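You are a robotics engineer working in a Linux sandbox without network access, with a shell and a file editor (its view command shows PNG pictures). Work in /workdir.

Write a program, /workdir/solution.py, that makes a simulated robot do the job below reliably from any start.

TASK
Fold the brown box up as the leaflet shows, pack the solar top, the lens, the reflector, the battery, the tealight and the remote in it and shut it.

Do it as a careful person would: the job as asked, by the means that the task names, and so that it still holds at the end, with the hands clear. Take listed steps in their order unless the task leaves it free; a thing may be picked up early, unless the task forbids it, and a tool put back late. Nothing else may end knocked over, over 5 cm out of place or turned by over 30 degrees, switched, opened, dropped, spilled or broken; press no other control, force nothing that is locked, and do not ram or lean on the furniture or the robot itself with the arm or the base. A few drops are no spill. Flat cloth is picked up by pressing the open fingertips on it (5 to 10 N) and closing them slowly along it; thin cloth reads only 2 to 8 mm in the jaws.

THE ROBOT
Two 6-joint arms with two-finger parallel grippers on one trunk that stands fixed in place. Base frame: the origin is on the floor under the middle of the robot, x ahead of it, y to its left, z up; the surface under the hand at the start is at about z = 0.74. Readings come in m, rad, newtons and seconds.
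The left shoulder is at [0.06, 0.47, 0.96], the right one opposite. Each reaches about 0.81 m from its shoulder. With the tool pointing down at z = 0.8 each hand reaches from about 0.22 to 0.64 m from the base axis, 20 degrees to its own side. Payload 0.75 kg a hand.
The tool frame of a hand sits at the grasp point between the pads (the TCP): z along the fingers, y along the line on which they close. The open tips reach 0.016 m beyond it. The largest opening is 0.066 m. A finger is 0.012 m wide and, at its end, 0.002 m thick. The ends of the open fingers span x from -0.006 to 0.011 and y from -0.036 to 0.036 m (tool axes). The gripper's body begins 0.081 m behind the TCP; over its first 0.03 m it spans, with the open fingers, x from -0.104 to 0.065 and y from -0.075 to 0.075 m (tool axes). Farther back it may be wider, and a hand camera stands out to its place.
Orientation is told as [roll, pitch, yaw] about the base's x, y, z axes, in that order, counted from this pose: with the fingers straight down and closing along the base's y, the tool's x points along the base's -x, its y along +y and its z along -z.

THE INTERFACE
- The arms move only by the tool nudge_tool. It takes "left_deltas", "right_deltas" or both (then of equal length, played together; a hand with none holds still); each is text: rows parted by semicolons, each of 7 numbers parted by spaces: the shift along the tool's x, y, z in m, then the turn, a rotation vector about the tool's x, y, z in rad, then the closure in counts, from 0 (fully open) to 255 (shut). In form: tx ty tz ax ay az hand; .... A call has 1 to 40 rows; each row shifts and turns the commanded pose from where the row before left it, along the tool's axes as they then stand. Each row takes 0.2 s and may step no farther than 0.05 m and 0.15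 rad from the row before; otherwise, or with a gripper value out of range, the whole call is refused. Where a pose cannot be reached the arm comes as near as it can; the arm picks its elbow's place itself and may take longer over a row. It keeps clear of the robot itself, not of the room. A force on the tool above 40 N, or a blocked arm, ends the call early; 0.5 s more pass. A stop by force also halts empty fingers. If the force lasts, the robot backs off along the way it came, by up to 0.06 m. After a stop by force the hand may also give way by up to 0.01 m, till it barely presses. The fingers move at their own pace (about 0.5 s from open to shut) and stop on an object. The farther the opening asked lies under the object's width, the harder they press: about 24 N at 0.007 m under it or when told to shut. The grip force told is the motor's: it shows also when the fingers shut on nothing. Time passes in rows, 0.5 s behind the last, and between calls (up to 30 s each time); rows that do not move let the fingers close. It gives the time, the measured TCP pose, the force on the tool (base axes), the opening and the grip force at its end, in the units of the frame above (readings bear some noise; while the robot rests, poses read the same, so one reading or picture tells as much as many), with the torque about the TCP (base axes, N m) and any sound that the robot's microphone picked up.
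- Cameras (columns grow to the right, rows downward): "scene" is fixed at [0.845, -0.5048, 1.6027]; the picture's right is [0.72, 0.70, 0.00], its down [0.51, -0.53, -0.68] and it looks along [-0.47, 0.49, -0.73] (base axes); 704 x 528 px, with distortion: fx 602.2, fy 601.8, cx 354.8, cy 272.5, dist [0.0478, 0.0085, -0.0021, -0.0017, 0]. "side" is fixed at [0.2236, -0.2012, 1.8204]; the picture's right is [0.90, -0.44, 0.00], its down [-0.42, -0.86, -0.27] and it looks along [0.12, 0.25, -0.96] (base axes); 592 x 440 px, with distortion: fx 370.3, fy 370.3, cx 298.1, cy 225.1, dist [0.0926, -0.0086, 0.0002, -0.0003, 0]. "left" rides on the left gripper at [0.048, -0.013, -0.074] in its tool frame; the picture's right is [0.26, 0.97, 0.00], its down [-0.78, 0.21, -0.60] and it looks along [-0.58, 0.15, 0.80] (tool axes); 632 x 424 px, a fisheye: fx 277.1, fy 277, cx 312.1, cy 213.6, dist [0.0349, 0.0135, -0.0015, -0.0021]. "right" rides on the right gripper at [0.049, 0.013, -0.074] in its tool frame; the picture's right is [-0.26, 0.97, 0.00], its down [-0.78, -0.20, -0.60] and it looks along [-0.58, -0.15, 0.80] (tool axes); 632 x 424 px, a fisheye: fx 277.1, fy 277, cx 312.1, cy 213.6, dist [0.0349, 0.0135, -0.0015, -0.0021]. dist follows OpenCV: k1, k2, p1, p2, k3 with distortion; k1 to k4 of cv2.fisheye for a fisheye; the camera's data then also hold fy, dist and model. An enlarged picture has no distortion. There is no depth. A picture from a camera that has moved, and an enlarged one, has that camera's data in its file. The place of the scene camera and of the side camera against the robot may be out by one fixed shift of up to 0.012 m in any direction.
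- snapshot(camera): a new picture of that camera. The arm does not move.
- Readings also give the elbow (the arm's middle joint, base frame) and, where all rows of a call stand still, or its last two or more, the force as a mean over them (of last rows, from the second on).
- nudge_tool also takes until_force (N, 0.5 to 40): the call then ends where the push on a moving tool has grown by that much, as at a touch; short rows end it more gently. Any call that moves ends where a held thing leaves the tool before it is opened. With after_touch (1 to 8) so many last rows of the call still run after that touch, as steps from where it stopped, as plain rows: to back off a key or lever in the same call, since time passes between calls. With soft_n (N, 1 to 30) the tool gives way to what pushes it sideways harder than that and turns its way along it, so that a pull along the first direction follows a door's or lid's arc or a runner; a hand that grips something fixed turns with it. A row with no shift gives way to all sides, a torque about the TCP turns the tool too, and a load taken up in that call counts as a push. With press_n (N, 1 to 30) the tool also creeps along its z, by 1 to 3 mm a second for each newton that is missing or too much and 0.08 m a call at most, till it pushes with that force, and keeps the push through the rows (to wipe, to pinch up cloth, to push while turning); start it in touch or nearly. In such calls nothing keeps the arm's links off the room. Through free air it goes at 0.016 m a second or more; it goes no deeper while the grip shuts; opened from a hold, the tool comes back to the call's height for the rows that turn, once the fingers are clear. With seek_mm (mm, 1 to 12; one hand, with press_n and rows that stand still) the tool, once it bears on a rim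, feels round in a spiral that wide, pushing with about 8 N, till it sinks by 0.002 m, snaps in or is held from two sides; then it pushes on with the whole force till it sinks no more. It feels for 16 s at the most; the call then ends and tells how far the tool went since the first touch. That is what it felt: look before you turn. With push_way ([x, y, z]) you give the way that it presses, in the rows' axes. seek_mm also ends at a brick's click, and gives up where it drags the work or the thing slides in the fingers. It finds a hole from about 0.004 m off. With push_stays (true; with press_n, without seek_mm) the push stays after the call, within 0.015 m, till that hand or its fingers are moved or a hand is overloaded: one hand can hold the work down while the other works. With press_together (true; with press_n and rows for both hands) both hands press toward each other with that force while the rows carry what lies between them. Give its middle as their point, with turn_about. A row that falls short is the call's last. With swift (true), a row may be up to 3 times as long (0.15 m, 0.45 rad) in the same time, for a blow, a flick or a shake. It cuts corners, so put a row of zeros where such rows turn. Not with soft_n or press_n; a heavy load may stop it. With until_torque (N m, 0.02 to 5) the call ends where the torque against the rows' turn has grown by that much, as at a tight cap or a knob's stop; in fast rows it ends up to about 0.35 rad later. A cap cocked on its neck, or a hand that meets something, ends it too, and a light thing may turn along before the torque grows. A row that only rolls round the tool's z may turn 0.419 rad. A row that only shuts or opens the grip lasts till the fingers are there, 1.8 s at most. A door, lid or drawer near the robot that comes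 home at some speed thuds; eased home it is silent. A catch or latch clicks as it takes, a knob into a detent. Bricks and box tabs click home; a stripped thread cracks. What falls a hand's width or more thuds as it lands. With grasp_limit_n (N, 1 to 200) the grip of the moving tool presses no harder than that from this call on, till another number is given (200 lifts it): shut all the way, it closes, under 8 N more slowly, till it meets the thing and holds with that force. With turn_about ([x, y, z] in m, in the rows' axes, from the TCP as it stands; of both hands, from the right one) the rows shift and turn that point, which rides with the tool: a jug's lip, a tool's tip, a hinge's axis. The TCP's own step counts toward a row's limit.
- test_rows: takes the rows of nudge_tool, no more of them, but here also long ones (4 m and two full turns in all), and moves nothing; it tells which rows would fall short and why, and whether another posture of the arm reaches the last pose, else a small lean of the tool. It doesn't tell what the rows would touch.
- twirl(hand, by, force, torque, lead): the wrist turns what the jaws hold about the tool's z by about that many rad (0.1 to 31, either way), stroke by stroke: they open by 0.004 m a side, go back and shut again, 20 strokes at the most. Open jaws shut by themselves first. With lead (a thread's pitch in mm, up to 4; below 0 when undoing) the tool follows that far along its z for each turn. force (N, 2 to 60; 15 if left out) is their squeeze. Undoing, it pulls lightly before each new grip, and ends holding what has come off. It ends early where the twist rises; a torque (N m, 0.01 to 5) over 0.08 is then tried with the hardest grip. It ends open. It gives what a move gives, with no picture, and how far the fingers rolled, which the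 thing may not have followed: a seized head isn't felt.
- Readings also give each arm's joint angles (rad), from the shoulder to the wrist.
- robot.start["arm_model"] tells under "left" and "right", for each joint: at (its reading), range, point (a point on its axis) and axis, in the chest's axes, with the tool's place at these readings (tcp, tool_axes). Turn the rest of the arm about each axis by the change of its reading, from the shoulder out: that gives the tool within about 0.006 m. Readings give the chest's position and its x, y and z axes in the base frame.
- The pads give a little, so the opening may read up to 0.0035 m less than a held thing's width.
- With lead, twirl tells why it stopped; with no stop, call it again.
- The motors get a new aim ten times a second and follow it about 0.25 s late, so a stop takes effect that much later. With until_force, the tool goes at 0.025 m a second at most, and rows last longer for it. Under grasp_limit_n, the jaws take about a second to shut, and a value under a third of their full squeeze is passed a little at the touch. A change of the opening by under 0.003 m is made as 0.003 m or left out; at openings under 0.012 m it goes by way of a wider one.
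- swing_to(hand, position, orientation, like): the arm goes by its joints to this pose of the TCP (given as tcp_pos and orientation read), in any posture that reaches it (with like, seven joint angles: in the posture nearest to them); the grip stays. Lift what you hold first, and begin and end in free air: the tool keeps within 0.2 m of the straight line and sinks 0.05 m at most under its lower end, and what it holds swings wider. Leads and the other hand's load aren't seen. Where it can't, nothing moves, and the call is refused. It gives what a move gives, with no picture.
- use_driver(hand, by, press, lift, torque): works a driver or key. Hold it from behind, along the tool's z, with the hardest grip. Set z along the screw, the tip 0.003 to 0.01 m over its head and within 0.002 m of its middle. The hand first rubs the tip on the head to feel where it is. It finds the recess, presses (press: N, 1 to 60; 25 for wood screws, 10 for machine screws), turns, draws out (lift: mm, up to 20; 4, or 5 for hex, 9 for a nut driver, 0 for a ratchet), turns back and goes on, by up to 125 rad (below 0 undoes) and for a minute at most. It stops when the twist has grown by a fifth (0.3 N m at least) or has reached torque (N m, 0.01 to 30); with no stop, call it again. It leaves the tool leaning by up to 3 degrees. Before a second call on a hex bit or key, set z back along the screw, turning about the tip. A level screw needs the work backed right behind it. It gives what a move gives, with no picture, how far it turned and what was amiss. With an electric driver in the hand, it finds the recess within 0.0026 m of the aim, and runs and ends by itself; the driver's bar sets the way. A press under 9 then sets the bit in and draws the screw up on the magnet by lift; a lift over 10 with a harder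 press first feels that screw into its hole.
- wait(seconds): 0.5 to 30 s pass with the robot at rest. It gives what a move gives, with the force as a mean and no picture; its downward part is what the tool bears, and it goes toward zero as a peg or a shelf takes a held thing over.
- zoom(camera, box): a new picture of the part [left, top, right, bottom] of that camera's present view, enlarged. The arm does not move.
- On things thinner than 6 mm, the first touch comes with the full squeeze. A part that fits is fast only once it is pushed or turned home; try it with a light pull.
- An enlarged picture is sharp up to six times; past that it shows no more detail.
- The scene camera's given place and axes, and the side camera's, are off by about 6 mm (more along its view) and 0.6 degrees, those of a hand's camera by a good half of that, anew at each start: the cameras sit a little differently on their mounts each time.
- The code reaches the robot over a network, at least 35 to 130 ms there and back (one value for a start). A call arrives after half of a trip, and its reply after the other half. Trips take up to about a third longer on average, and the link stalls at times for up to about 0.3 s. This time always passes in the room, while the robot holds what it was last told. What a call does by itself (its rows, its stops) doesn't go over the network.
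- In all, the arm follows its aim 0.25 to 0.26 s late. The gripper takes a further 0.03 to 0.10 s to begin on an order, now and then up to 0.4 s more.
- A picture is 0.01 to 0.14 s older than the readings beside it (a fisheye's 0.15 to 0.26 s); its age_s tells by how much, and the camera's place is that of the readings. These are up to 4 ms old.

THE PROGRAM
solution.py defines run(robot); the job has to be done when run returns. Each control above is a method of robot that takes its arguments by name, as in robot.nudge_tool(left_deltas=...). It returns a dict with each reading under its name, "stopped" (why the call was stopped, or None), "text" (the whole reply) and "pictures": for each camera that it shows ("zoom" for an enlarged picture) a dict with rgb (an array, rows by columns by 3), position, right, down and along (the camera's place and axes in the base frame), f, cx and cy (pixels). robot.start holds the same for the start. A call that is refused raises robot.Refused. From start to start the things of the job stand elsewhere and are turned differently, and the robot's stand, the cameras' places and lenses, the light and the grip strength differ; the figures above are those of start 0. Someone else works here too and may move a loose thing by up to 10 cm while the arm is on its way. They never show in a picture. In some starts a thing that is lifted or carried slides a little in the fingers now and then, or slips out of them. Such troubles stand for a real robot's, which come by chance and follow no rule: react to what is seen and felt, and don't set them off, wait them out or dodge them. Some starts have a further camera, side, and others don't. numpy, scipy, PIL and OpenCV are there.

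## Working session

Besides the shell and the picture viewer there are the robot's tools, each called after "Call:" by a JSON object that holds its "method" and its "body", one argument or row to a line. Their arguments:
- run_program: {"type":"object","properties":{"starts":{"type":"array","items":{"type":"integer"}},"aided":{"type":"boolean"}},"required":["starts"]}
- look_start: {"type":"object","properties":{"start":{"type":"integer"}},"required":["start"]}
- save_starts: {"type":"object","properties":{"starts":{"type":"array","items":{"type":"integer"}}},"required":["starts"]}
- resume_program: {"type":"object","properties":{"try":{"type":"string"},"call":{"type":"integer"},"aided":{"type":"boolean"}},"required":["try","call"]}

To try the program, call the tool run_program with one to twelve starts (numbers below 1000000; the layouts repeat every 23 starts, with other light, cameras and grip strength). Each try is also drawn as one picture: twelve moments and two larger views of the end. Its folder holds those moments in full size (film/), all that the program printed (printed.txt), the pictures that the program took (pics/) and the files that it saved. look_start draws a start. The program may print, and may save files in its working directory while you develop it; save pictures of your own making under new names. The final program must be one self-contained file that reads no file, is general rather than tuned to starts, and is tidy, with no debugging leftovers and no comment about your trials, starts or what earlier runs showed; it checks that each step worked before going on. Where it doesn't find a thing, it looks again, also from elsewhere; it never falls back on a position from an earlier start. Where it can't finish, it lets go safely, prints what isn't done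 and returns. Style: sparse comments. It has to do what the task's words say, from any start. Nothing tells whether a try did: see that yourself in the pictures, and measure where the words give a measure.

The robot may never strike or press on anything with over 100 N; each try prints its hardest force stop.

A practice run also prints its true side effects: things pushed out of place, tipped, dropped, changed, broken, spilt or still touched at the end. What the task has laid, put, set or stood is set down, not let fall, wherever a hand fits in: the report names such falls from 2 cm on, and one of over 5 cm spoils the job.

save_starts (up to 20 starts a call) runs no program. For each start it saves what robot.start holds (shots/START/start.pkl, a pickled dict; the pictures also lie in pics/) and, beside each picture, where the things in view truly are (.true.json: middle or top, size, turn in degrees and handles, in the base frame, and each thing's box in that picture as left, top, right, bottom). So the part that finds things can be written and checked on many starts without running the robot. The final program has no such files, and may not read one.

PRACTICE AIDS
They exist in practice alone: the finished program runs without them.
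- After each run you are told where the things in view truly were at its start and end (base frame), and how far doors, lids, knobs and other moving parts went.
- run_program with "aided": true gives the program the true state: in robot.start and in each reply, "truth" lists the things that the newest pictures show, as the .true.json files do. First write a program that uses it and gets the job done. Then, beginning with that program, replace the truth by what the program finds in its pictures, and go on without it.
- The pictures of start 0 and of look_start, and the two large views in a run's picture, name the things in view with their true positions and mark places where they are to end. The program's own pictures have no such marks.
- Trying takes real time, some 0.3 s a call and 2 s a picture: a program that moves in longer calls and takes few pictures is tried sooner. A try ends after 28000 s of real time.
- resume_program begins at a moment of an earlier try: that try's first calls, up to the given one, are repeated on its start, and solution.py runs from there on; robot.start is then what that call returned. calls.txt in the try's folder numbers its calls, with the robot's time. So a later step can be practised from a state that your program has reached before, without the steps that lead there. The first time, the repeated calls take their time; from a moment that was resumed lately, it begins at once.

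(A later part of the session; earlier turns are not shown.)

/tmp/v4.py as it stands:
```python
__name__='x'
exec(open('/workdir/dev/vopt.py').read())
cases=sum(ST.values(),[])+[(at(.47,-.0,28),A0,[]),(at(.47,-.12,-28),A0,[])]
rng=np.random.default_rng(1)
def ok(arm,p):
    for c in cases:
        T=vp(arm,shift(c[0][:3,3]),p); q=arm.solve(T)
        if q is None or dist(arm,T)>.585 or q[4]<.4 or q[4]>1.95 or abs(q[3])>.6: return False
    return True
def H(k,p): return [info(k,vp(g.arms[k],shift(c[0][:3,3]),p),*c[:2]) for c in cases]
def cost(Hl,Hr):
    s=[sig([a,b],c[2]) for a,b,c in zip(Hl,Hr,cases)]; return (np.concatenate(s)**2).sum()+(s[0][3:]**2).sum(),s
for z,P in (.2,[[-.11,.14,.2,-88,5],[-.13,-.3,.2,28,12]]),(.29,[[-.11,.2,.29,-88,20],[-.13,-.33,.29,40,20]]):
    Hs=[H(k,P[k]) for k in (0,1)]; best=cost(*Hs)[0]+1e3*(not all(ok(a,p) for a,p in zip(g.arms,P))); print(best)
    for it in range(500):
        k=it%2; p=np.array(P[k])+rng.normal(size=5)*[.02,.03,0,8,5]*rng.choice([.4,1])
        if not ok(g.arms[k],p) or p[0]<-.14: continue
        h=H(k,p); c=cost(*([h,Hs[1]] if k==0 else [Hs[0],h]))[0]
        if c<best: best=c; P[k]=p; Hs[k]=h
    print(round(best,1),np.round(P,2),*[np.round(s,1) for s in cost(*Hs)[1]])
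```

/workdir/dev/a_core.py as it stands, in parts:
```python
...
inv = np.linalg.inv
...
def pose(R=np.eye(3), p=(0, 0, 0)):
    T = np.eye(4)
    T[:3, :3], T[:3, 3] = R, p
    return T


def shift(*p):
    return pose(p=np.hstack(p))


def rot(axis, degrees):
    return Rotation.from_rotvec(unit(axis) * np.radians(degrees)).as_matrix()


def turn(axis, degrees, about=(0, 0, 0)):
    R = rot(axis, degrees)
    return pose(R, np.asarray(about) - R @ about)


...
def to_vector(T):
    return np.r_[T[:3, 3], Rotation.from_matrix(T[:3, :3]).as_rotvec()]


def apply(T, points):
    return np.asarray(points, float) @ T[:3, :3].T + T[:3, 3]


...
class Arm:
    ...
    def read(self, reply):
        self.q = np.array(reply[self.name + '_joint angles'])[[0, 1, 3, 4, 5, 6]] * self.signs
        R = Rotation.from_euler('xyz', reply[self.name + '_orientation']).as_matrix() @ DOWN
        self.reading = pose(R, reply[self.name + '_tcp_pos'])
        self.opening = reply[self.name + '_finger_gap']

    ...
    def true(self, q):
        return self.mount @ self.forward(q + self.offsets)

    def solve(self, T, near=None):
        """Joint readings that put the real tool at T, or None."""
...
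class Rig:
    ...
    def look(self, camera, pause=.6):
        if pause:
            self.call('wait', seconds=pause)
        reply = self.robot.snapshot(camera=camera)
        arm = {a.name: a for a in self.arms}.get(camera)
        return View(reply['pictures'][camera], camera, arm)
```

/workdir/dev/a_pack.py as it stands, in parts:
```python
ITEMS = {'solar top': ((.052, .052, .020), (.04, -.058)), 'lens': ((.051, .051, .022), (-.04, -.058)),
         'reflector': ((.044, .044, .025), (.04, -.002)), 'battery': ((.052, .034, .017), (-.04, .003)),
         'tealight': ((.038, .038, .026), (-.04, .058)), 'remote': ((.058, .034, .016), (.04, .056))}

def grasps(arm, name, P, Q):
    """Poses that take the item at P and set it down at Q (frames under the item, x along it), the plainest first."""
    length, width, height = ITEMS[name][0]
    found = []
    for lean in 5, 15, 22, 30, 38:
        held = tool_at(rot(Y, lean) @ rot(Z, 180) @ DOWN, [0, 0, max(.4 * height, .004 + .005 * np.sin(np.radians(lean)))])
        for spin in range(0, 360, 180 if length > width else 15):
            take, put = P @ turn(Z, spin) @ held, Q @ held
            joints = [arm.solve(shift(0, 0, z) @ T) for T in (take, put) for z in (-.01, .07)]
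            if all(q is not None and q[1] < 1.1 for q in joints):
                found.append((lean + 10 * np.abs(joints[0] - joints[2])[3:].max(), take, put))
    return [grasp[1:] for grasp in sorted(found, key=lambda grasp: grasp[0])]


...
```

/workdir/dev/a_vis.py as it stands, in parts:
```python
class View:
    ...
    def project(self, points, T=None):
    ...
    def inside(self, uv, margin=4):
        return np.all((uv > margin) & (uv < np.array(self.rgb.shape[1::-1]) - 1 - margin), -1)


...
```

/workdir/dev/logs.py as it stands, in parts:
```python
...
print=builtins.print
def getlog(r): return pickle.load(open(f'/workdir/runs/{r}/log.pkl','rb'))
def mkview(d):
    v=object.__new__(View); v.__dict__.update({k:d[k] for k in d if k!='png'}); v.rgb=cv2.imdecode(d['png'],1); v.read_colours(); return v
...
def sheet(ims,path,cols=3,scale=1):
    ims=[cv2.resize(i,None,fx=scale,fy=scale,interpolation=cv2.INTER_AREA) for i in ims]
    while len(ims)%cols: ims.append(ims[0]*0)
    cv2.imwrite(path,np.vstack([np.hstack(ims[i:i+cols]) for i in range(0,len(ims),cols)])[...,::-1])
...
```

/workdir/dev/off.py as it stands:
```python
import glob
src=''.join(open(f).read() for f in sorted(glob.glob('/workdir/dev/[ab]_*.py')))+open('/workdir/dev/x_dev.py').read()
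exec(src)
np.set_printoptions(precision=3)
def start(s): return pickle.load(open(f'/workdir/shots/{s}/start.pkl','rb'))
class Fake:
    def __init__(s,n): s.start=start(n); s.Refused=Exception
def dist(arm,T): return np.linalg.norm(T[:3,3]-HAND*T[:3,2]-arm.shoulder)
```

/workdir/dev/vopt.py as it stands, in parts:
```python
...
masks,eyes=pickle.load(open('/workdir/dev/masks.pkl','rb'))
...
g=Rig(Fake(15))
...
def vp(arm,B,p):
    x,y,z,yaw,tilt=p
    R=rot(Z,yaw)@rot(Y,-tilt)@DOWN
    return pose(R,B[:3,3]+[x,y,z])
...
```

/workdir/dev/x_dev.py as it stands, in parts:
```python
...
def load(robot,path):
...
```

View /tmp/a.png

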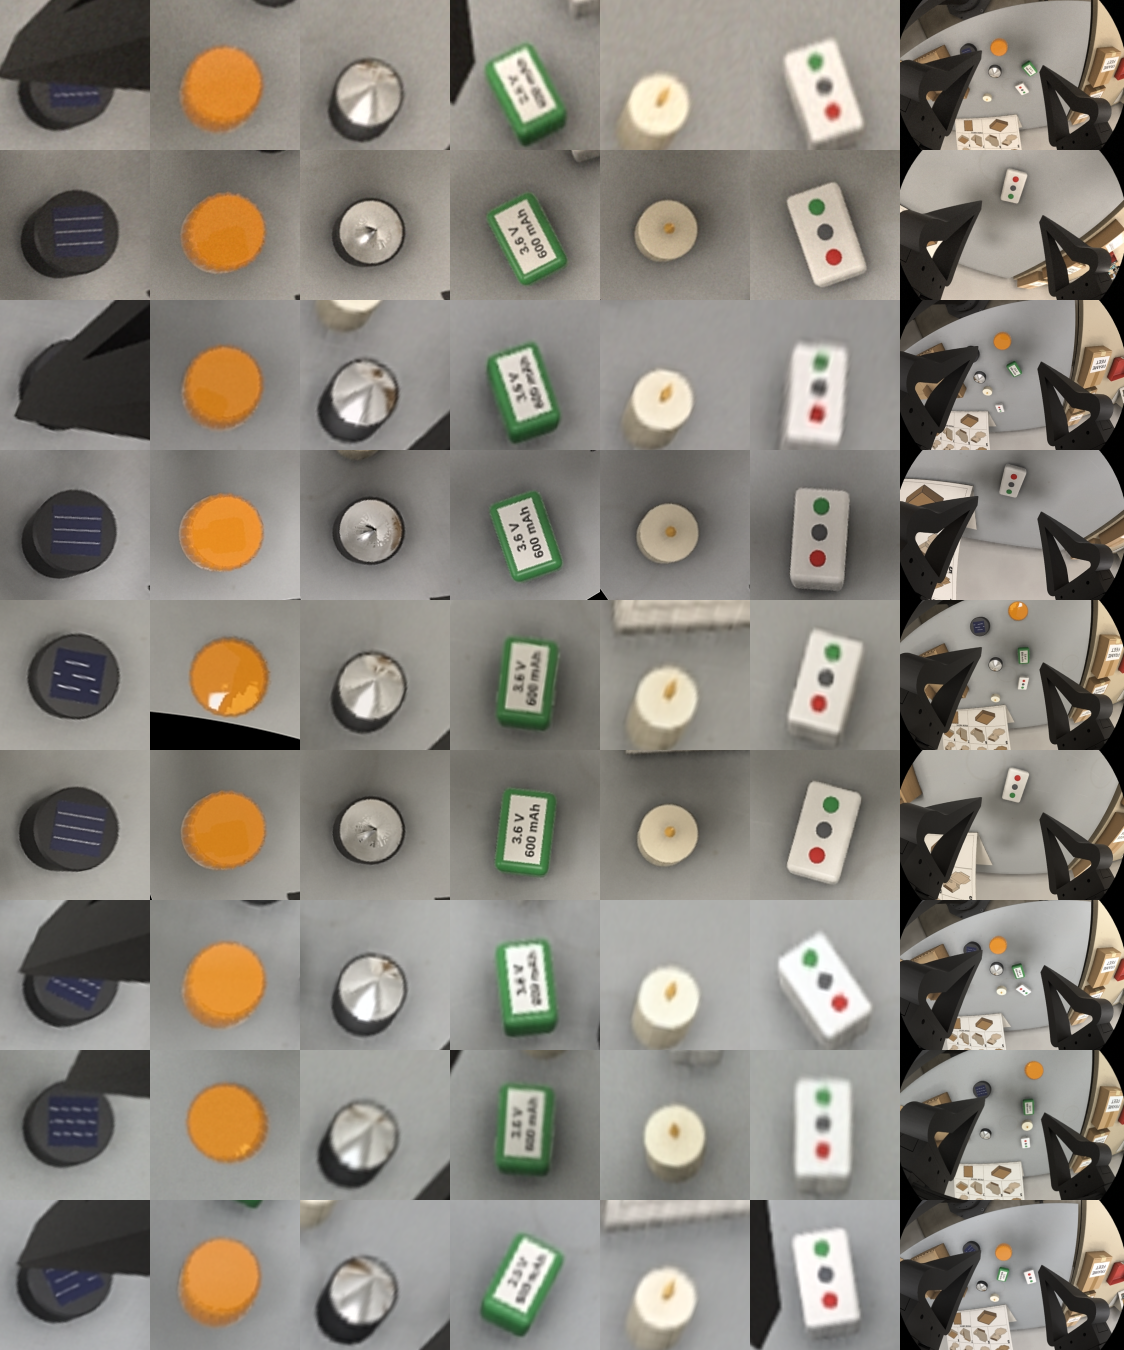

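```bash
cd /workdir/dev; cat > /tmp/v6.py <<'E'
exec(open('/workdir/dev/logs.py').read())
def feat(v):
    l=np.log(v.colour); return np.dstack([l.mean(2),l[...,0]-l[...,2],l[...,1]-(l[...,0]+l[...,2])/2])
def top(v,c,z,yaw,half=.04,px=.001):
    s=np.arange(-half,half+1e-6,px); P=np.stack(np.meshgrid(s,s,[0]),-1)[:,:,0]; P=apply(pose(rot(Z,yaw),[c[0],c[1],z]),P)
    uv=v.project(P).astype(np.float32); return cv2.remap(feat(v),uv[...,0],uv[...,1],cv2.INTER_LINEAR)
R=['050_start0','052_start14','053_start8','053_start15','053_start17','053_start20']
LL={r:getlog(r) for r in R}
np.set_printoptions(precision=2,linewidth=200)
ims=[]
for n in ITEMS:
    F=[]
    for r in R:
        e=[e for e in LL[r] if e['what']==n][0]; v=mkview(e['views'][0]); t=e['truth'][n]
        f=top(v,t['centre'],.74+ITEMS[n][0][2]*.75,t['yaw'])
        f[...,0]-=np.median(np.r_[f[0,:,0],f[-1,:,0],f[:,0,0],f[:,-1,0]])
        if F:
            m=cv2.matchTemplate(cv2.copyMakeBorder(f,8,8,8,8,cv2.BORDER_REPLICATE),F[0],cv2.TM_SQDIFF); y,x=np.unravel_index(m.argmin(),m.shape); f=np.roll(f,(8-y,8-x),(0,1))
        F.append(f)
    M=np.median(F,0); ims.append(np.vstack([np.clip(128+M[...,k]*100*(1,1,2)[k],0,255) for k in range(3)]))
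    w=np.abs(M).sum(2); w=w>(.25 if n not in('remote',) else .15); c=np.round(np.argwhere(w).mean(0)).astype(int)
    print(n,t['size'],t['centre'][2],c)
    for k in range(3): print(' x',M[c[0],c[1]-33:c[1]+34:3,k])
cv2.imwrite('/tmp/a.png',cv2.resize(np.hstack(ims).astype(np.uint8),None,fx=2.5,fy=2.5,interpolation=cv2.INTER_NEAREST))
E
python3 /tmp/v6.py
```

```text
solar top [0.052, 0.052, 0.02] 0.75 [45 35]
 x [ 0.03 -0.01 -0.13 -1.08 -1.08 -0.88 -0.88 -0.9  -0.88 -0.76 -0.87 -0.86 -0.42 -0.87 -0.86 -0.84 -0.9  -0.91 -0.99 -1.   -0.54 -0.17 -0.1 ]
 x [-0.02 -0.02 -0.02 -0.01 -0.02 -0.01 -0.01 -0.24 -0.33 -0.25 -0.3  -0.32 -0.15 -0.3  -0.27 -0.25 -0.3  -0.2   0.   -0.01 -0.   -0.   -0.  ]
 x [-0.   -0.   -0.01  0.   -0.01 -0.02 -0.01 -0.12 -0.15 -0.13 -0.14 -0.15 -0.07 -0.14 -0.13 -0.11 -0.14 -0.11 -0.01 -0.02 -0.   -0.    0.  ]
lens [0.051, 0.051, 0.022] 0.751 [40 37]
 x [-0.04 -0.08 -0.09 -0.16 -0.26 -0.31 -0.31 -0.31 -0.33 -0.32 -0.33 -0.32 -0.22 -0.18 -0.18 -0.18 -0.18 -0.18 -0.16 -0.17 -0.18 -0.17 -0.18]
 x [-0.    0.    0.03  0.68  1.37  1.75  1.77  1.78  1.79  1.8   1.79  1.74  1.44  1.43  1.44  1.43  1.43  1.44  1.38  0.42  0.01  0.01  0.01]
 x [ 0.    0.   -0.    0.05  0.25  0.42  0.43  0.43  0.43  0.44  0.44  0.41  0.28  0.28  0.29  0.28  0.28  0.28  0.25  0.    0.01  0.01  0.  ]
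reflector [0.044, 0.044, 0.025] 0.752 [49 50]
 x [-1.02 -0.32 -0.03 -0.05 -0.01  0.06  0.12  0.17  0.25  0.26  0.26  0.27  0.2  -0.89 -0.52 -0.39 -0.32 -0.28 -0.28 -0.26 -0.28 -0.11]
 x [-0.    0.04  0.05  0.05  0.04  0.04  0.04  0.04  0.04  0.03  0.04  0.04  0.04  0.04  0.01  0.03  0.03  0.03  0.03  0.03  0.03  0.  ]
 x [-0.    0.01  0.01  0.01  0.    0.    0.    0.    0.    0.    0.    0.   -0.   -0.    0.    0.01  0.    0.01  0.01  0.01  0.   -0.  ]
battery [0.052, 0.034, 0.017] 0.748 [42 37]
 x [-0.23 -0.37 -0.54 -0.12  0.47  0.47  0.33  0.23  0.39  0.31  0.43  0.42  0.41  0.31  0.37  0.28  0.38  0.32 -0.49 -0.36 -0.3  -0.22 -0.19]
 x [-0.   -0.02 -0.11 -0.06  0.04  0.04  0.05  0.05  0.05  0.05  0.05  0.05  0.05  0.06  0.05  0.06  0.06  0.05 -0.03  0.01  0.02  0.02  0.02]
 x [0.01 0.17 0.61 0.38 0.04 0.   0.01 0.01 0.01 0.01 0.01 0.01 0.01 0.01 0.01 0.01 0.01 0.06 0.47 0.05 0.01 0.01 0.01]
tealight [0.038, 0.038, 0.026] 0.753 [42 49]
 x [-0.11 -0.1   0.33  0.33  0.3   0.26  0.17 -0.17 -0.08  0.02  0.15  0.19  0.21  0.22 -0.41 -0.35 -0.29 -0.28 -0.27 -0.27 -0.27 -0.2 ]
 x [0.01 0.13 0.17 0.18 0.19 0.19 0.2  0.72 0.94 0.45 0.2  0.2  0.2  0.2  0.09 0.03 0.04 0.03 0.03 0.04 0.03 0.03]
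 x [0.   0.02 0.03 0.03 0.03 0.03 0.03 0.14 0.21 0.07 0.04 0.04 0.04 0.03 0.01 0.01 0.01 0.01 0.01 0.01 0.01 0.  ]
remote [0.058, 0.034, 0.016] 0.748 [37 44]
 x [ 0.48  0.45  0.42 -0.07 -0.09  0.39  0.39  0.37  0.15 -0.19  0.3   0.32  0.32  0.27 -0.23  0.11  0.32  0.32  0.06 -0.29 -0.23 -0.18 -0.08]
 x [0.03 0.03 0.06 0.44 0.52 0.06 0.04 0.04 0.03 0.03 0.04 0.05 0.05 0.04 0.02 0.04 0.05 0.05 0.04 0.01 0.02 0.03 0.02]
 x [-0.   -0.   -0.01 -0.18 -0.21 -0.01  0.    0.   -0.   -0.    0.    0.    0.    0.03  0.24  0.11  0.    0.    0.01  0.01  0.01  0.01  0.01]
```

View /tmp/a.png

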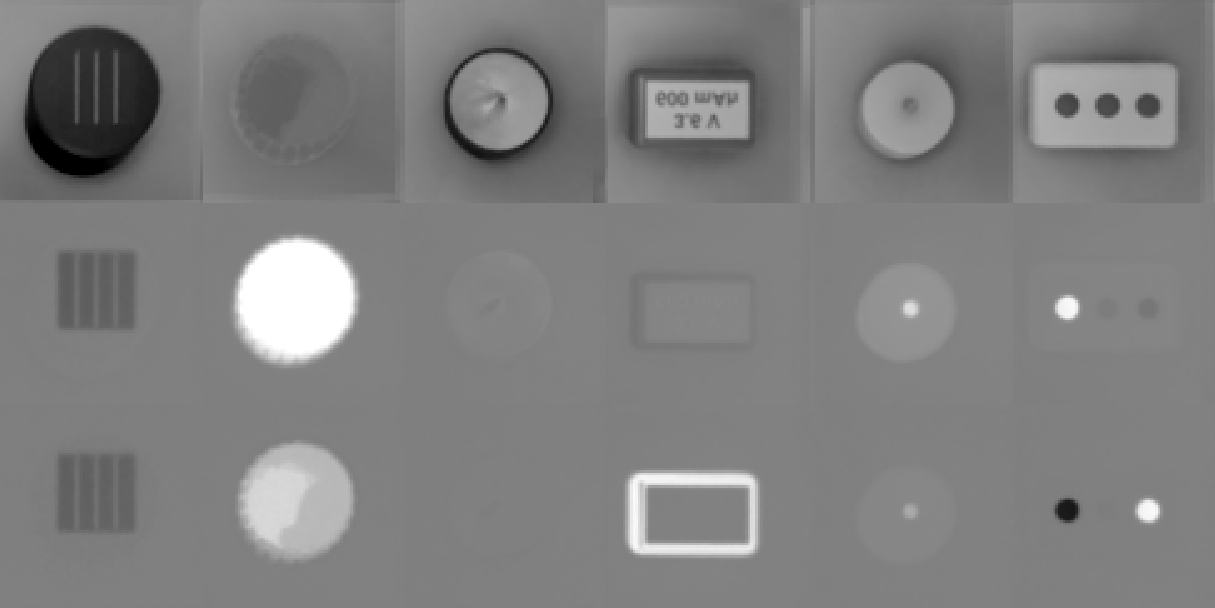

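```bash
cd /workdir/dev; cat > a_xitems.py <<'E'


class Item:
    """A thing to pack: its size, its place in the box, and how its side and the patches on its top look.

    A look is (light, red against blue, green against both) as logarithms, counted from the table's.
    A patch is (place along the item, length, width, look); things as long as wide are round.
    """

    def __init__(self, size, slot, side, top, *patches):
        self.length, self.width, self.height = size
        self.slot, self.side, self.patches = slot, side, [(0, *size[:2], top), *patches]

    @staticmethod
    def covers(xy, along, length, width):
        x, y = abs(xy[..., 0] - along), abs(xy[..., 1])
        return np.hypot(x, y) < length / 2 if length == width else (x < length / 2) & (y < width / 2)

    def render(self, eye, pixel):
        """Its picture in the plane of its top as seen from the eye (told from its foot), and a mask that takes in some table."""
        s = np.arange(-int(.056 / pixel), int(.056 / pixel) + 1) * pixel
        xy = np.stack(np.meshgrid(s, s), -1)
        image, mask = np.zeros((len(s), len(s), 3), np.float32), np.zeros((len(s), len(s)), np.float32)
        for z in np.linspace(0, self.height, 6):
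            level = eye[:2] + (xy - eye[:2]) * (eye[2] - z) / (eye[2] - self.height)
            image[self.covers(level, 0, self.length, self.width)] = self.side
            mask[self.covers(level, 0, self.length + .011, self.width + .011)] = 1
        for *shape, look in self.patches:
            image[self.covers(xy, *shape)] = look
        image = cv2.GaussianBlur(image * LOOK_WEIGHTS, (0, 0), .001 / pixel)
        image[..., 0] -= np.average(image[..., 0], weights=mask)
        return image * mask[..., None], mask


LOOK_WEIGHTS = np.float32([1, 2, 2])
ITEMS = {'solar top': Item((.052, .052, .019), (.04, -.058), (-1.5, 0, 0), (-.85, 0, 0), (0, .035, .035, (-.8, -.28, -.13))),
         'lens': Item((.051, .051, .019), (-.04, -.058), (-.25, 1.5, .33), (-.1, 1.5, .33)),
         'reflector': Item((.044, .044, .024), (.04, -.002), (-1.1, 0, 0), (-.6, 0, 0), (0, .041, .041, (.3, .04, 0))),
         'battery': Item((.052, .034, .016), (-.04, .003), (-.55, -.05, .55), (-.3, -.08, .55), (0, .041, .023, (.45, .05, 0))),
         'tealight': Item((.038, .038, .017), (-.04, .058), (.05, .25, .04), (.45, .19, .03), (0, .006, .006, (.1, .6, .14))),
         'remote': Item((.058, .034, .015), (.04, .056), (0, .04, 0), (.5, .04, 0), (-.016, .01, .01, (-.1, .9, -.4)),
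                        (0, .01, .01, (-.3, 0, 0)), (.016, .01, .01, (-.3, -.1, .45)))}


def match_item(view, item, near, reach, pixel=.001, turns=range(0, 360, 12)):
    """The best likeness (up to 1) of the item within reach of a place, and its frame there."""
    logs = np.log(view.colour)
    looks = np.float32(logs @ np.array([[1 / 3, 1, -.5], [1 / 3, 0, 1], [1 / 3, -1, -.5]])) * LOOK_WEIGHTS
    count = int(reach / pixel) + int(.056 / pixel)
    s = np.arange(-count, count + 1) * pixel
    plane, found = np.stack(np.meshgrid(s, s, item.height), -1)[:, :, 0], []
    for degrees in turns if item.length > item.width else [0]:
        P = near @ turn(Z, degrees)
        uv = np.float32(view.project(apply(P, plane)))
        seen = cv2.remap(looks, uv, None, cv2.INTER_LINEAR, borderValue=(-3, 0, 0))
        image, mask = item.render(apply(inv(P), view.T[:3, 3]), pixel)
        overlap, power, light = (cv2.matchTemplate(a, b, cv2.TM_CCORR) for a, b in ((seen, image), ((seen ** 2).sum(2), mask), (seen[..., 0], mask)))
        likeness = 2 * overlap / (power - light ** 2 / mask.sum() + (image ** 2).sum())
        _, best, _, place = cv2.minMaxLoc(likeness)
        found.append((best, P @ shift(np.multiply(place, pixel) - int(reach / pixel) * pixel, 0)))
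    return max(found, key=lambda match: match[0])
E
python3 - <<'E'
s=open('/workdir/dev/a_pack.py').read()
i=s.index('def grasps')
open('/workdir/dev/a_ypack.py','w').write('\n\n'+s[i:])
import os; os.rename('/workdir/dev/a_pack.py','/workdir/bak/a_pack_old.py')
E
cat > ti.py <<'E'
exec(open('/workdir/dev/logs.py').read())
import time
R=['050_start0','052_start14','053_start8','053_start15','053_start17','053_start20']
LL={r:getlog(r) for r in R}
def titem(t): return pose(rot(Z,t['yaw']),[*t['centre'][:2],.74])
for n,it in ITEMS.items():
    for k in 0,1:
        out=[]
        for r in R:
            e=[e for e in LL[r] if e['what']==n][k]; v=mkview(e['views'][0]); P=titem(e['truth'][n]); t=time.time()
            s,Q=match_item(v,it,P@shift(.005,.005,0),.03); t=time.time()-t; d=to_vector(inv(P)@Q)
            out.append(f"{s:.2f}({1000*(Q-P)[0,3]:.0f},{1000*(Q-P)[1,3]:.0f},{np.degrees(d[5]):.0f})")
        print(n,k,*out,f'{t:.1f}s')
    out=[]
    for r in R:
        E=[e for e in LL[r] if e['what']=='items']; e=E[0]; v=mkview(e['views'][0]); P=titem(e['truth'][n]); t=time.time()
        M=[match_item(v,it,shift(x,y,.74),.05,.002,range(0,360,20)) for x in np.arange(.2,.75,.1) for y in np.arange(.15,.56,.1)]; t=time.time()-t
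        near=[m[0] for m in M if np.linalg.norm((m[1]-P)[:2,3])<.025]; far=max([m for m in M if np.linalg.norm((m[1]-P)[:2,3])>=.025],key=lambda m:m[0])
        out.append(f"{max(near+[0]):.2f}/{far[0]:.2f}")
    print(n,'overview',*out,f'{t:.1f}s')
E
time python3 ti.py
```

```text
solar top 0 0.90(-3,-1,0) 0.90(-2,0,-0) 0.91(-1,-2,0) 0.91(-2,-1,-0) 0.91(2,-0,0) 0.92(1,0,0) 0.0s
solar top 1 0.69(-2,-2,0) 0.70(-2,-1,-0) 0.74(-1,-1,0) 0.73(-2,-4,-0) 0.43(1,1,-0) 0.39(1,-1,0) 0.0s
solar top overview 0.50/0.29 0.29/0.27 0.85/0.26 0.59/0.27 0.82/0.41 0.63/0.42 0.4s
lens 0 0.94(-3,-1,-0) 0.93(-3,0,-0) 0.94(-2,-1,0) 0.94(-3,-1,0) 0.93(2,1,-0) 0.93(1,1,-0) 0.0s
lens 1 0.92(-4,-1,-0) 0.91(-3,0,-0) 0.92(-3,-1,0) 0.94(-3,-1,0) 0.90(0,2,-0) 0.91(-0,1,-0) 0.0s
lens overview 0.95/0.55 0.95/0.59 0.90/0.66 0.96/0.57 0.93/0.53 0.87/0.65 0.4s
reflector 0 0.76(-2,1,-0) 0.62(-2,1,-0) 0.70(-1,1,-0) 0.74(-1,-0,-0) 0.68(1,0,-0) 0.72(3,1,-0) 0.0s
reflector 1 0.49(-1,0,-0) 0.36(6,35,-0) 0.43(-1,1,-0) 0.42(-1,-0,-0) 0.40(-2,41,-0) 0.45(1,2,-0) 0.0s
reflector overview 0.79/0.47 0.79/0.52 0.79/0.47 0.78/0.48 0.75/0.59 0.75/0.49 0.4s
battery 0 0.87(-7,-0,0) 0.88(-5,0,-0) 0.88(-2,0,-0) 0.88(-3,-0,-0) 0.89(2,1,0) 0.88(0,1,-0) 0.4s
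battery 1 0.76(-5,-0,0) 0.71(-4,-0,-0) 0.75(-1,-1,-0) 0.75(-3,-1,-0) 0.77(2,1,0) 0.79(2,-1,-0) 0.4s
battery overview 0.79/0.21 0.86/0.24 0.80/0.28 0.82/0.21 0.82/0.25 0.59/0.23 3.8s
tealight 0 0.91(0,2,0) 0.90(-2,1,0) 0.90(-2,2,0) 0.91(-3,1,-0) 0.92(2,-0,0) 0.91(2,1,0) 0.0s
tealight 1 0.86(-1,1,0) 0.87(-3,2,0) 0.84(-3,1,0) 0.85(-3,1,-0) 0.86(1,-0,0) 0.86(1,-0,0) 0.0s
tealight overview 0.86/0.73 0.90/0.72 0.87/0.66 0.84/0.72 0.89/0.62 0.88/0.75 0.5s
remote 0 0.91(-4,-0,-0) 0.88(-4,3,0) 0.91(-3,1,0) 0.90(-4,0,-0) 0.93(2,1,0) 0.91(-0,1,-0) 0.5s
remote 1 0.82(-4,-0,-0) 0.74(-4,3,0) 0.82(-2,1,0) 0.84(-4,0,-0) 0.84(1,-0,0) 0.83(0,-1,-0) 0.4s
remote overview 0.88/0.44 0.85/0.47 0.87/0.52 0.83/0.46 0.86/0.40 0.80/0.60 3.9s
real	1m13.095s
user	1m9.336s
sys	0m3.276s
```

```bash
cd /workdir/dev; cat > /tmp/v7.py <<'E'
exec(open('/workdir/dev/logs.py').read())
R=['050_start0','052_start14','053_start8','053_start15','053_start17','053_start20']
LL={r:getlog(r) for r in R}
def titem(t): return pose(rot(Z,t['yaw']),[*t['centre'][:2],.74])
def top(v,c,z,half=.05,px=.0007):
    s=np.arange(-half,half,px); P=np.stack(np.meshgrid(c[0]-s,c[1]-s,[z],indexing='ij'),-1)[:,:,0]
    uv=v.project(P).astype(np.float32); return cv2.remap(v.rgb,uv[...,0],uv[...,1],cv2.INTER_CUBIC)
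ims=[]
for n in 'lens','reflector','tealight','remote':
    it=ITEMS[n]
    for r in R:
        E=[e for e in LL[r] if e['what']=='items']; e=E[0]; v=mkview(e['views'][0]); P=titem(e['truth'][n])
        M=[match_item(v,it,shift(x,y,.74),.05,.002,range(0,360,30)) for x in np.arange(.2,.75,.1) for y in np.arange(.15,.56,.1)]
        far=max([m for m in M if np.linalg.norm((m[1]-P)[:2,3])>=.025],key=lambda m:m[0])
        im=top(v,far[1][:3,3],.76); cv2.putText(im,f'{far[0]:.2f} {far[1][0,3]:.2f},{far[1][1,3]:.2f}',(2,12),0,.45,(255,0,0)); ims.append(im)
for r in R:
    e=[e for e in LL[r] if e['what']=='reflector'][0]; ims.append(top(mkview(e['views'][0]),e['truth']['reflector']['centre'],.764))
sheet(ims,'/tmp/a.png',6)
for n in ITEMS:
    V=[(mkview(e['views'][0]),titem(e['truth'][n])) for r in R for e in [e for e in LL[r] if e['what']==n][:1]]
    print(n,*[f"{m[:4]} {max(match_item(v,it,P,.02,.002,range(0,360,30))[0] for v,P in V):.2f}" for m,it in ITEMS.items()])
E
python3 /tmp/v7.py
```

```text
solar top sola 0.90 lens -0.00 refl 0.45 batt 0.01 teal -0.01 remo 0.06
lens sola -0.07 lens 0.94 refl 0.04 batt 0.05 teal 0.21 remo 0.12
reflector sola 0.11 lens 0.06 refl 0.74 batt 0.20 teal 0.56 remo 0.24
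battery sola 0.05 lens 0.06 refl 0.25 batt 0.87 teal 0.23 remo 0.17
tealight sola -0.02 lens 0.18 refl 0.41 batt 0.18 teal 0.93 remo 0.46
remote sola 0.08 lens 0.10 refl 0.27 batt 0.17 teal 0.45 remo 0.91
```

View /tmp/a.png

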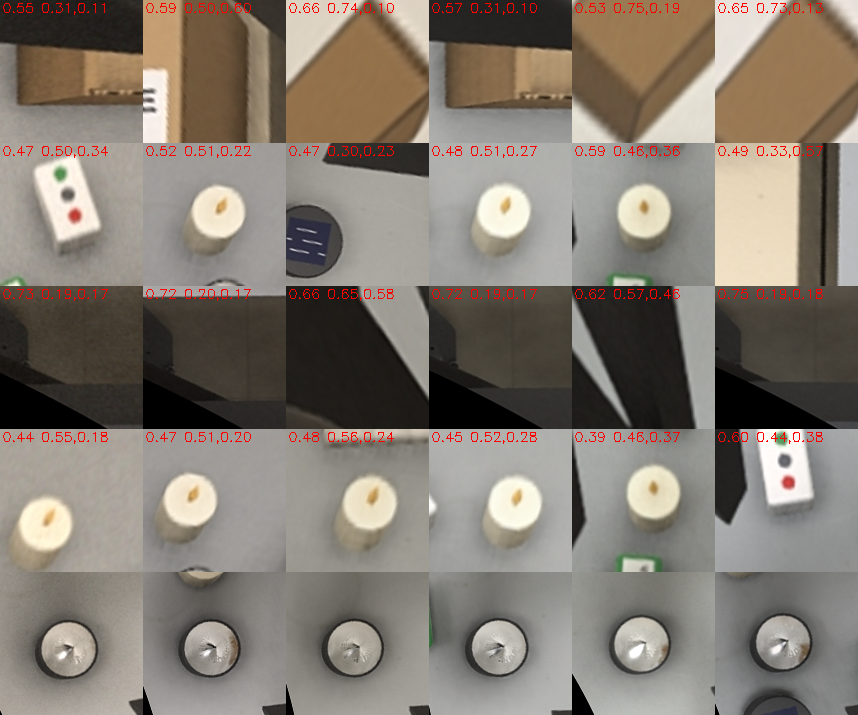

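```bash
cd /workdir/dev; python3 - <<'E'
s=open('a_xitems.py').read()
s=s.replace("""        image = cv2.GaussianBlur(image * LOOK_WEIGHTS, (0, 0), .001 / pixel)
        image[..., 0] -= np.average(image[..., 0], weights=mask)
        return image * mask[..., None], mask
""","""        return cv2.GaussianBlur(image * LOOK_WEIGHTS, (0, 0), .0007 / pixel) * mask[..., None], mask
""")
s=s.replace("""        overlap, power, light = (cv2.matchTemplate(a, b, cv2.TM_CCORR) for a, b in ((seen, image), ((seen ** 2).sum(2), mask), (seen[..., 0], mask)))
        likeness = 2 * overlap / (power - light ** 2 / mask.sum() + (image ** 2).sum())
""","""        area, level = mask.sum(), np.average(image[..., 0], weights=mask)
        image[..., 0] -= level * mask
        overlap, power, light = (cv2.matchTemplate(a, b, cv2.TM_CCORR) / area for a, b in ((seen, image), ((seen ** 2).sum(2), mask), (seen[..., 0], mask)))
        gloom = np.minimum(light - level + .8, 0)
        likeness = 2 * overlap / (power - light ** 2 + gloom ** 2 + (image ** 2).sum() / area)
""")
s=s.replace("np.float32([1, 2, 2])","np.float32([1, 3, 3])")
s=s.replace("(-1.1, 0, 0), (-.6, 0, 0), (0, .041, .041, (.3, .04, 0))","(-1.2, 0, 0), (-.8, 0, 0), (0, .0405, .0405, (.35, .04, 0))")
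open('a_xitems.py','w').write(s)
E
python3 ti.py | grep -v " 1 "
cat > /tmp/v8.py <<'E'
__name__='x'
exec(open('/workdir/dev/vopt.py').read())
import json
P0=[]
for s in range(23):
    TR={}
    for f in glob.glob(f'/workdir/shots/{s}/pics/*.true.json'):
        for t in json.load(open(f))['things']: TR[t['name']]=t
    P0+=[TR[n]['centre'] for n in ITEMS if n in TR]
P0=np.array(P0); print(len(P0),P0.min(0),P0.max(0))
G=np.stack(np.meshgrid(np.arange(.24,.69,.02),np.arange(.16,.5,.02),[.75]),-1).reshape(-1,3)
TRAY=np.stack(np.meshgrid(np.arange(.32,.47,.02),np.arange(-.06,.08,.02),[.76]),-1).reshape(-1,3)
ring=.034*np.array([[np.cos(a),np.sin(a),0] for a in np.arange(8)*np.pi/4])
arm=g.left; v=V[0]
def seen(p,P):
    v.T=vp(arm,shift(0,0,.74),p)@eyes[0]; uv=v.project(P[:,None]+ring); ok=v.inside(uv,4); ok[ok]=~masks[0][tuple(uv[ok].astype(int).T[::-1])]
    return ok.all(1)&(np.linalg.norm(P-v.T[:3,3],axis=1)<.47)
rng=np.random.default_rng(0); C=[]
while len(C)<1500:
    p=np.round([rng.uniform(.25,.5),rng.uniform(.15,.45),rng.uniform(.2,.3),rng.uniform(-100,40),rng.uniform(-10,25)],2); p[3:]=np.round(p[3:]/5)*5
    T=vp(arm,shift(0,0,.74),p); q=arm.solve(T)
    if q is None or dist(arm,T)>.57 or q[4]<.4 or q[4]>1.95 or abs(q[3])>.6: continue
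    C.append((p,seen(p,P0),seen(p,G),seen(p,TRAY)))
C.sort(key=lambda c:-c[1].mean()-.3*c[2].mean())
for c in C[:4]: print(c[0],*[round(x.mean(),2) for x in c[1:]])
a=C[0]; D=sorted(C,key=lambda c:-(c[2]|a[2]).mean())
for c in D[:3]: print('2nd',c[0],*[round((x|y).mean(),2) for x,y in zip(c[1:],a[1:])])
b=D[0]; D=sorted(C,key=lambda c:-(c[2]|a[2]|b[2]).mean()-c[3].mean())
for c in D[:3]: print('3rd',c[0],*[round((x|y|z).mean(),2) for x,y,z in zip(c[1:],a[1:],b[1:])],c[3].mean())
E
python3 /tmp/v8.py
```

```text
solar top 0 0.89(-3,-1,0) 0.89(-2,-1,-0) 0.91(-1,-2,0) 0.90(-2,-1,-0) 0.90(2,-0,0) 0.91(1,0,0) 0.0s
solar top overview 0.47/0.12 0.17/0.14 0.85/0.13 0.58/0.16 0.83/0.26 0.63/0.27 0.4s
lens 0 0.94(-3,-1,-0) 0.92(-3,0,-0) 0.93(-2,-1,0) 0.94(-3,-1,0) 0.92(2,1,-0) 0.93(1,1,-0) 0.0s
lens overview 0.94/0.54 0.94/0.58 0.89/0.65 0.95/0.57 0.92/0.52 0.86/0.64 0.4s
reflector 0 0.74(-2,1,-0) 0.61(-2,1,-0) 0.70(-1,1,-0) 0.74(-1,-0,-0) 0.68(1,0,-0) 0.70(3,1,-0) 0.0s
reflector overview 0.71/0.39 0.71/0.44 0.72/0.40 0.71/0.41 0.68/0.51 0.68/0.38 0.5s
battery 0 0.87(-7,-0,0) 0.88(-5,0,-0) 0.88(-2,0,-0) 0.88(-3,-0,-0) 0.88(2,1,0) 0.87(0,1,-0) 0.4s
battery overview 0.77/0.24 0.84/0.25 0.78/0.30 0.80/0.21 0.79/0.26 0.56/0.14 3.7s
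tealight 0 0.93(0,2,0) 0.93(-2,1,0) 0.92(-2,2,0) 0.93(-3,1,-0) 0.94(2,-0,0) 0.93(3,1,0) 0.0s
tealight overview 0.83/0.62 0.88/0.71 0.85/0.58 0.81/0.62 0.89/0.57 0.86/0.72 0.5s
remote 0 0.93(-3,0,-0) 0.91(-4,3,0) 0.93(-3,1,0) 0.93(-4,0,-0) 0.95(2,1,0) 0.93(-0,1,-0) 0.5s
remote overview 0.84/0.42 0.80/0.46 0.85/0.61 0.80/0.44 0.80/0.41 0.78/0.66 4.1s
138 [0.26  0.189 0.748] [0.644 0.404 0.753]
[ 0.29  0.26  0.27 -5.   -5.  ] 0.85 0.43 0.0
[  0.32   0.18   0.24  25.   -10.  ] 0.82 0.49 0.0
[ 0.25  0.25  0.23 -0.   -5.  ] 0.83 0.46 0.0
[  0.25   0.26   0.21 -10.    -0.  ] 0.8 0.45 0.0
2nd [  0.27   0.45   0.2  -95.    -5.  ] 0.91 0.74 0.0
2nd [  0.47   0.24   0.25 -15.    15.  ] 0.92 0.73 0.0
2nd [  0.37   0.36   0.22 -10.    -5.  ] 0.95 0.73 0.0
3rd [  0.34   0.17   0.24 -85.   -10.  ] 0.98 0.86 1.0 1.0
3rd [  0.35   0.24   0.2  -90.    20.  ] 0.95 0.84 1.0 1.0
3rd [  0.37   0.19   0.27 -90.    -5.  ] 0.98 0.88 0.95 0.953125
```

```bash
cd /workdir/dev; cat > /tmp/v9.py <<'E'
exec(open('/workdir/dev/logs.py').read())
L=getlog('053_start15')+getlog('053_start8')
masks,eyes=pickle.load(open('/workdir/dev/masks.pkl','rb'))
M=[]
for name in 'left','right':
    D=[mkview(d).dark for e in L for d in e['views'] if d['name']==name and d['gap']>.064]
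    M.append(cv2.dilate((np.mean(D,0)>.88).astype(np.uint8),np.ones((7,7)))>0)
pickle.dump((M,eyes),open('/workdir/dev/masks.pkl','wb'))
cv2.imwrite('/tmp/a.png',cv2.resize(np.vstack([np.hstack(masks),np.hstack(M)]).astype(np.uint8)*255,None,fx=.5,fy=.5))
E
python3 /tmp/v9.py; python3 /tmp/v8.py; python3 /tmp/v4.py
```

```text
138 [0.26  0.189 0.748] [0.644 0.404 0.753]
[ 0.46  0.19  0.28 40.   -0.  ] 0.91 0.62 0.0
[  0.4    0.42   0.24 -60.    15.  ] 0.91 0.62 0.0
[  0.32   0.39   0.23 -50.    20.  ] 0.9 0.6 0.0
[  0.36   0.4    0.22 -65.    20.  ] 0.88 0.64 0.0
2nd [ 0.46  0.31  0.28 40.    0.  ] 0.99 0.91 0.0
2nd [ 0.49  0.36  0.24 35.   -5.  ] 0.99 0.9 0.0
2nd [ 0.47  0.3   0.26 35.   15.  ] 0.99 0.9 0.0
3rd [  0.3    0.17   0.26 -75.   -10.  ] 1.0 0.98 1.0 1.0
3rd [  0.34   0.16   0.3  -90.   -10.  ] 1.0 0.98 1.0 1.0
3rd [  0.31   0.22   0.24 -80.    -5.  ] 1.0 0.98 1.0 1.0
57.62304797516767
49.5 [[ -0.13   0.1    0.2  -68.21   3.77]
 [ -0.14  -0.3    0.2   26.93  21.4 ]] [1.1 1.1 0.6 1.5 1.5] [1.1 1.1 0.6 0.5 1.4] [1.  1.1 0.6 0.5 0.9 0.6 0.6 1.1] [1.1 1.1 0.6] [1.1 1.1 0.6 1.2 1.9] [1.1 1.1 0.6 1.  1.1 1.4] [1.1 1.2 0.7 0.8] [1.1 1.2 0.6] [1.2 1.2 0.7]
75.12618772645423
67.5 [[ -0.14   0.15   0.29 -71.09  13.67]
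 [ -0.14  -0.3    0.29  24.87  13.88]] [1.3 1.2 0.6 1.9 1.8] [1.2 1.3 0.6 0.6 1.1] [1.2 1.3 0.6 0.7 0.9 0.7 0.7 1.3] [1.2 1.2 0.6] [1.3 1.2 0.6 1.6 2.7] [1.2 1.2 0.6 1.1 1.1 1.6] [1.3 1.3 0.8 0.9] [1.3 1.3 0.7] [1.3 1.3 0.7]
```

View /tmp/a.png

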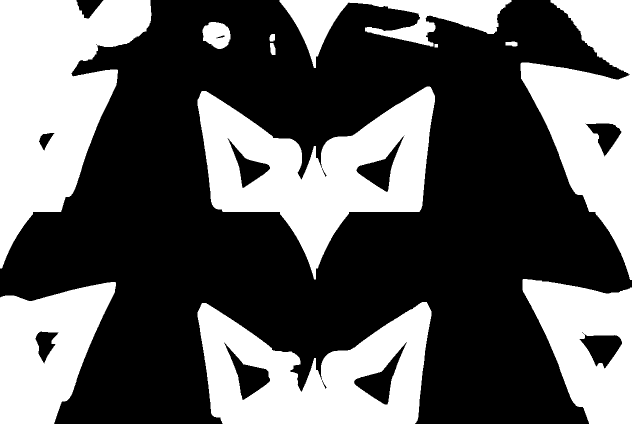

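```bash
cd /workdir/dev; python3 /tmp/v7.py
```

```text
solar top sola 0.89 lens -0.00 refl 0.34 batt -0.01 teal -0.02 remo 0.03
lens sola -0.08 lens 0.93 refl 0.04 batt 0.05 teal 0.21 remo 0.12
reflector sola 0.06 lens 0.06 refl 0.68 batt 0.17 teal 0.52 remo 0.28
battery sola -0.03 lens 0.06 refl 0.17 batt 0.85 teal 0.19 remo 0.16
tealight sola -0.05 lens 0.18 refl 0.36 batt 0.12 teal 0.95 remo 0.46
remote sola 0.01 lens 0.10 refl 0.21 batt 0.14 teal 0.46 remo 0.92
```

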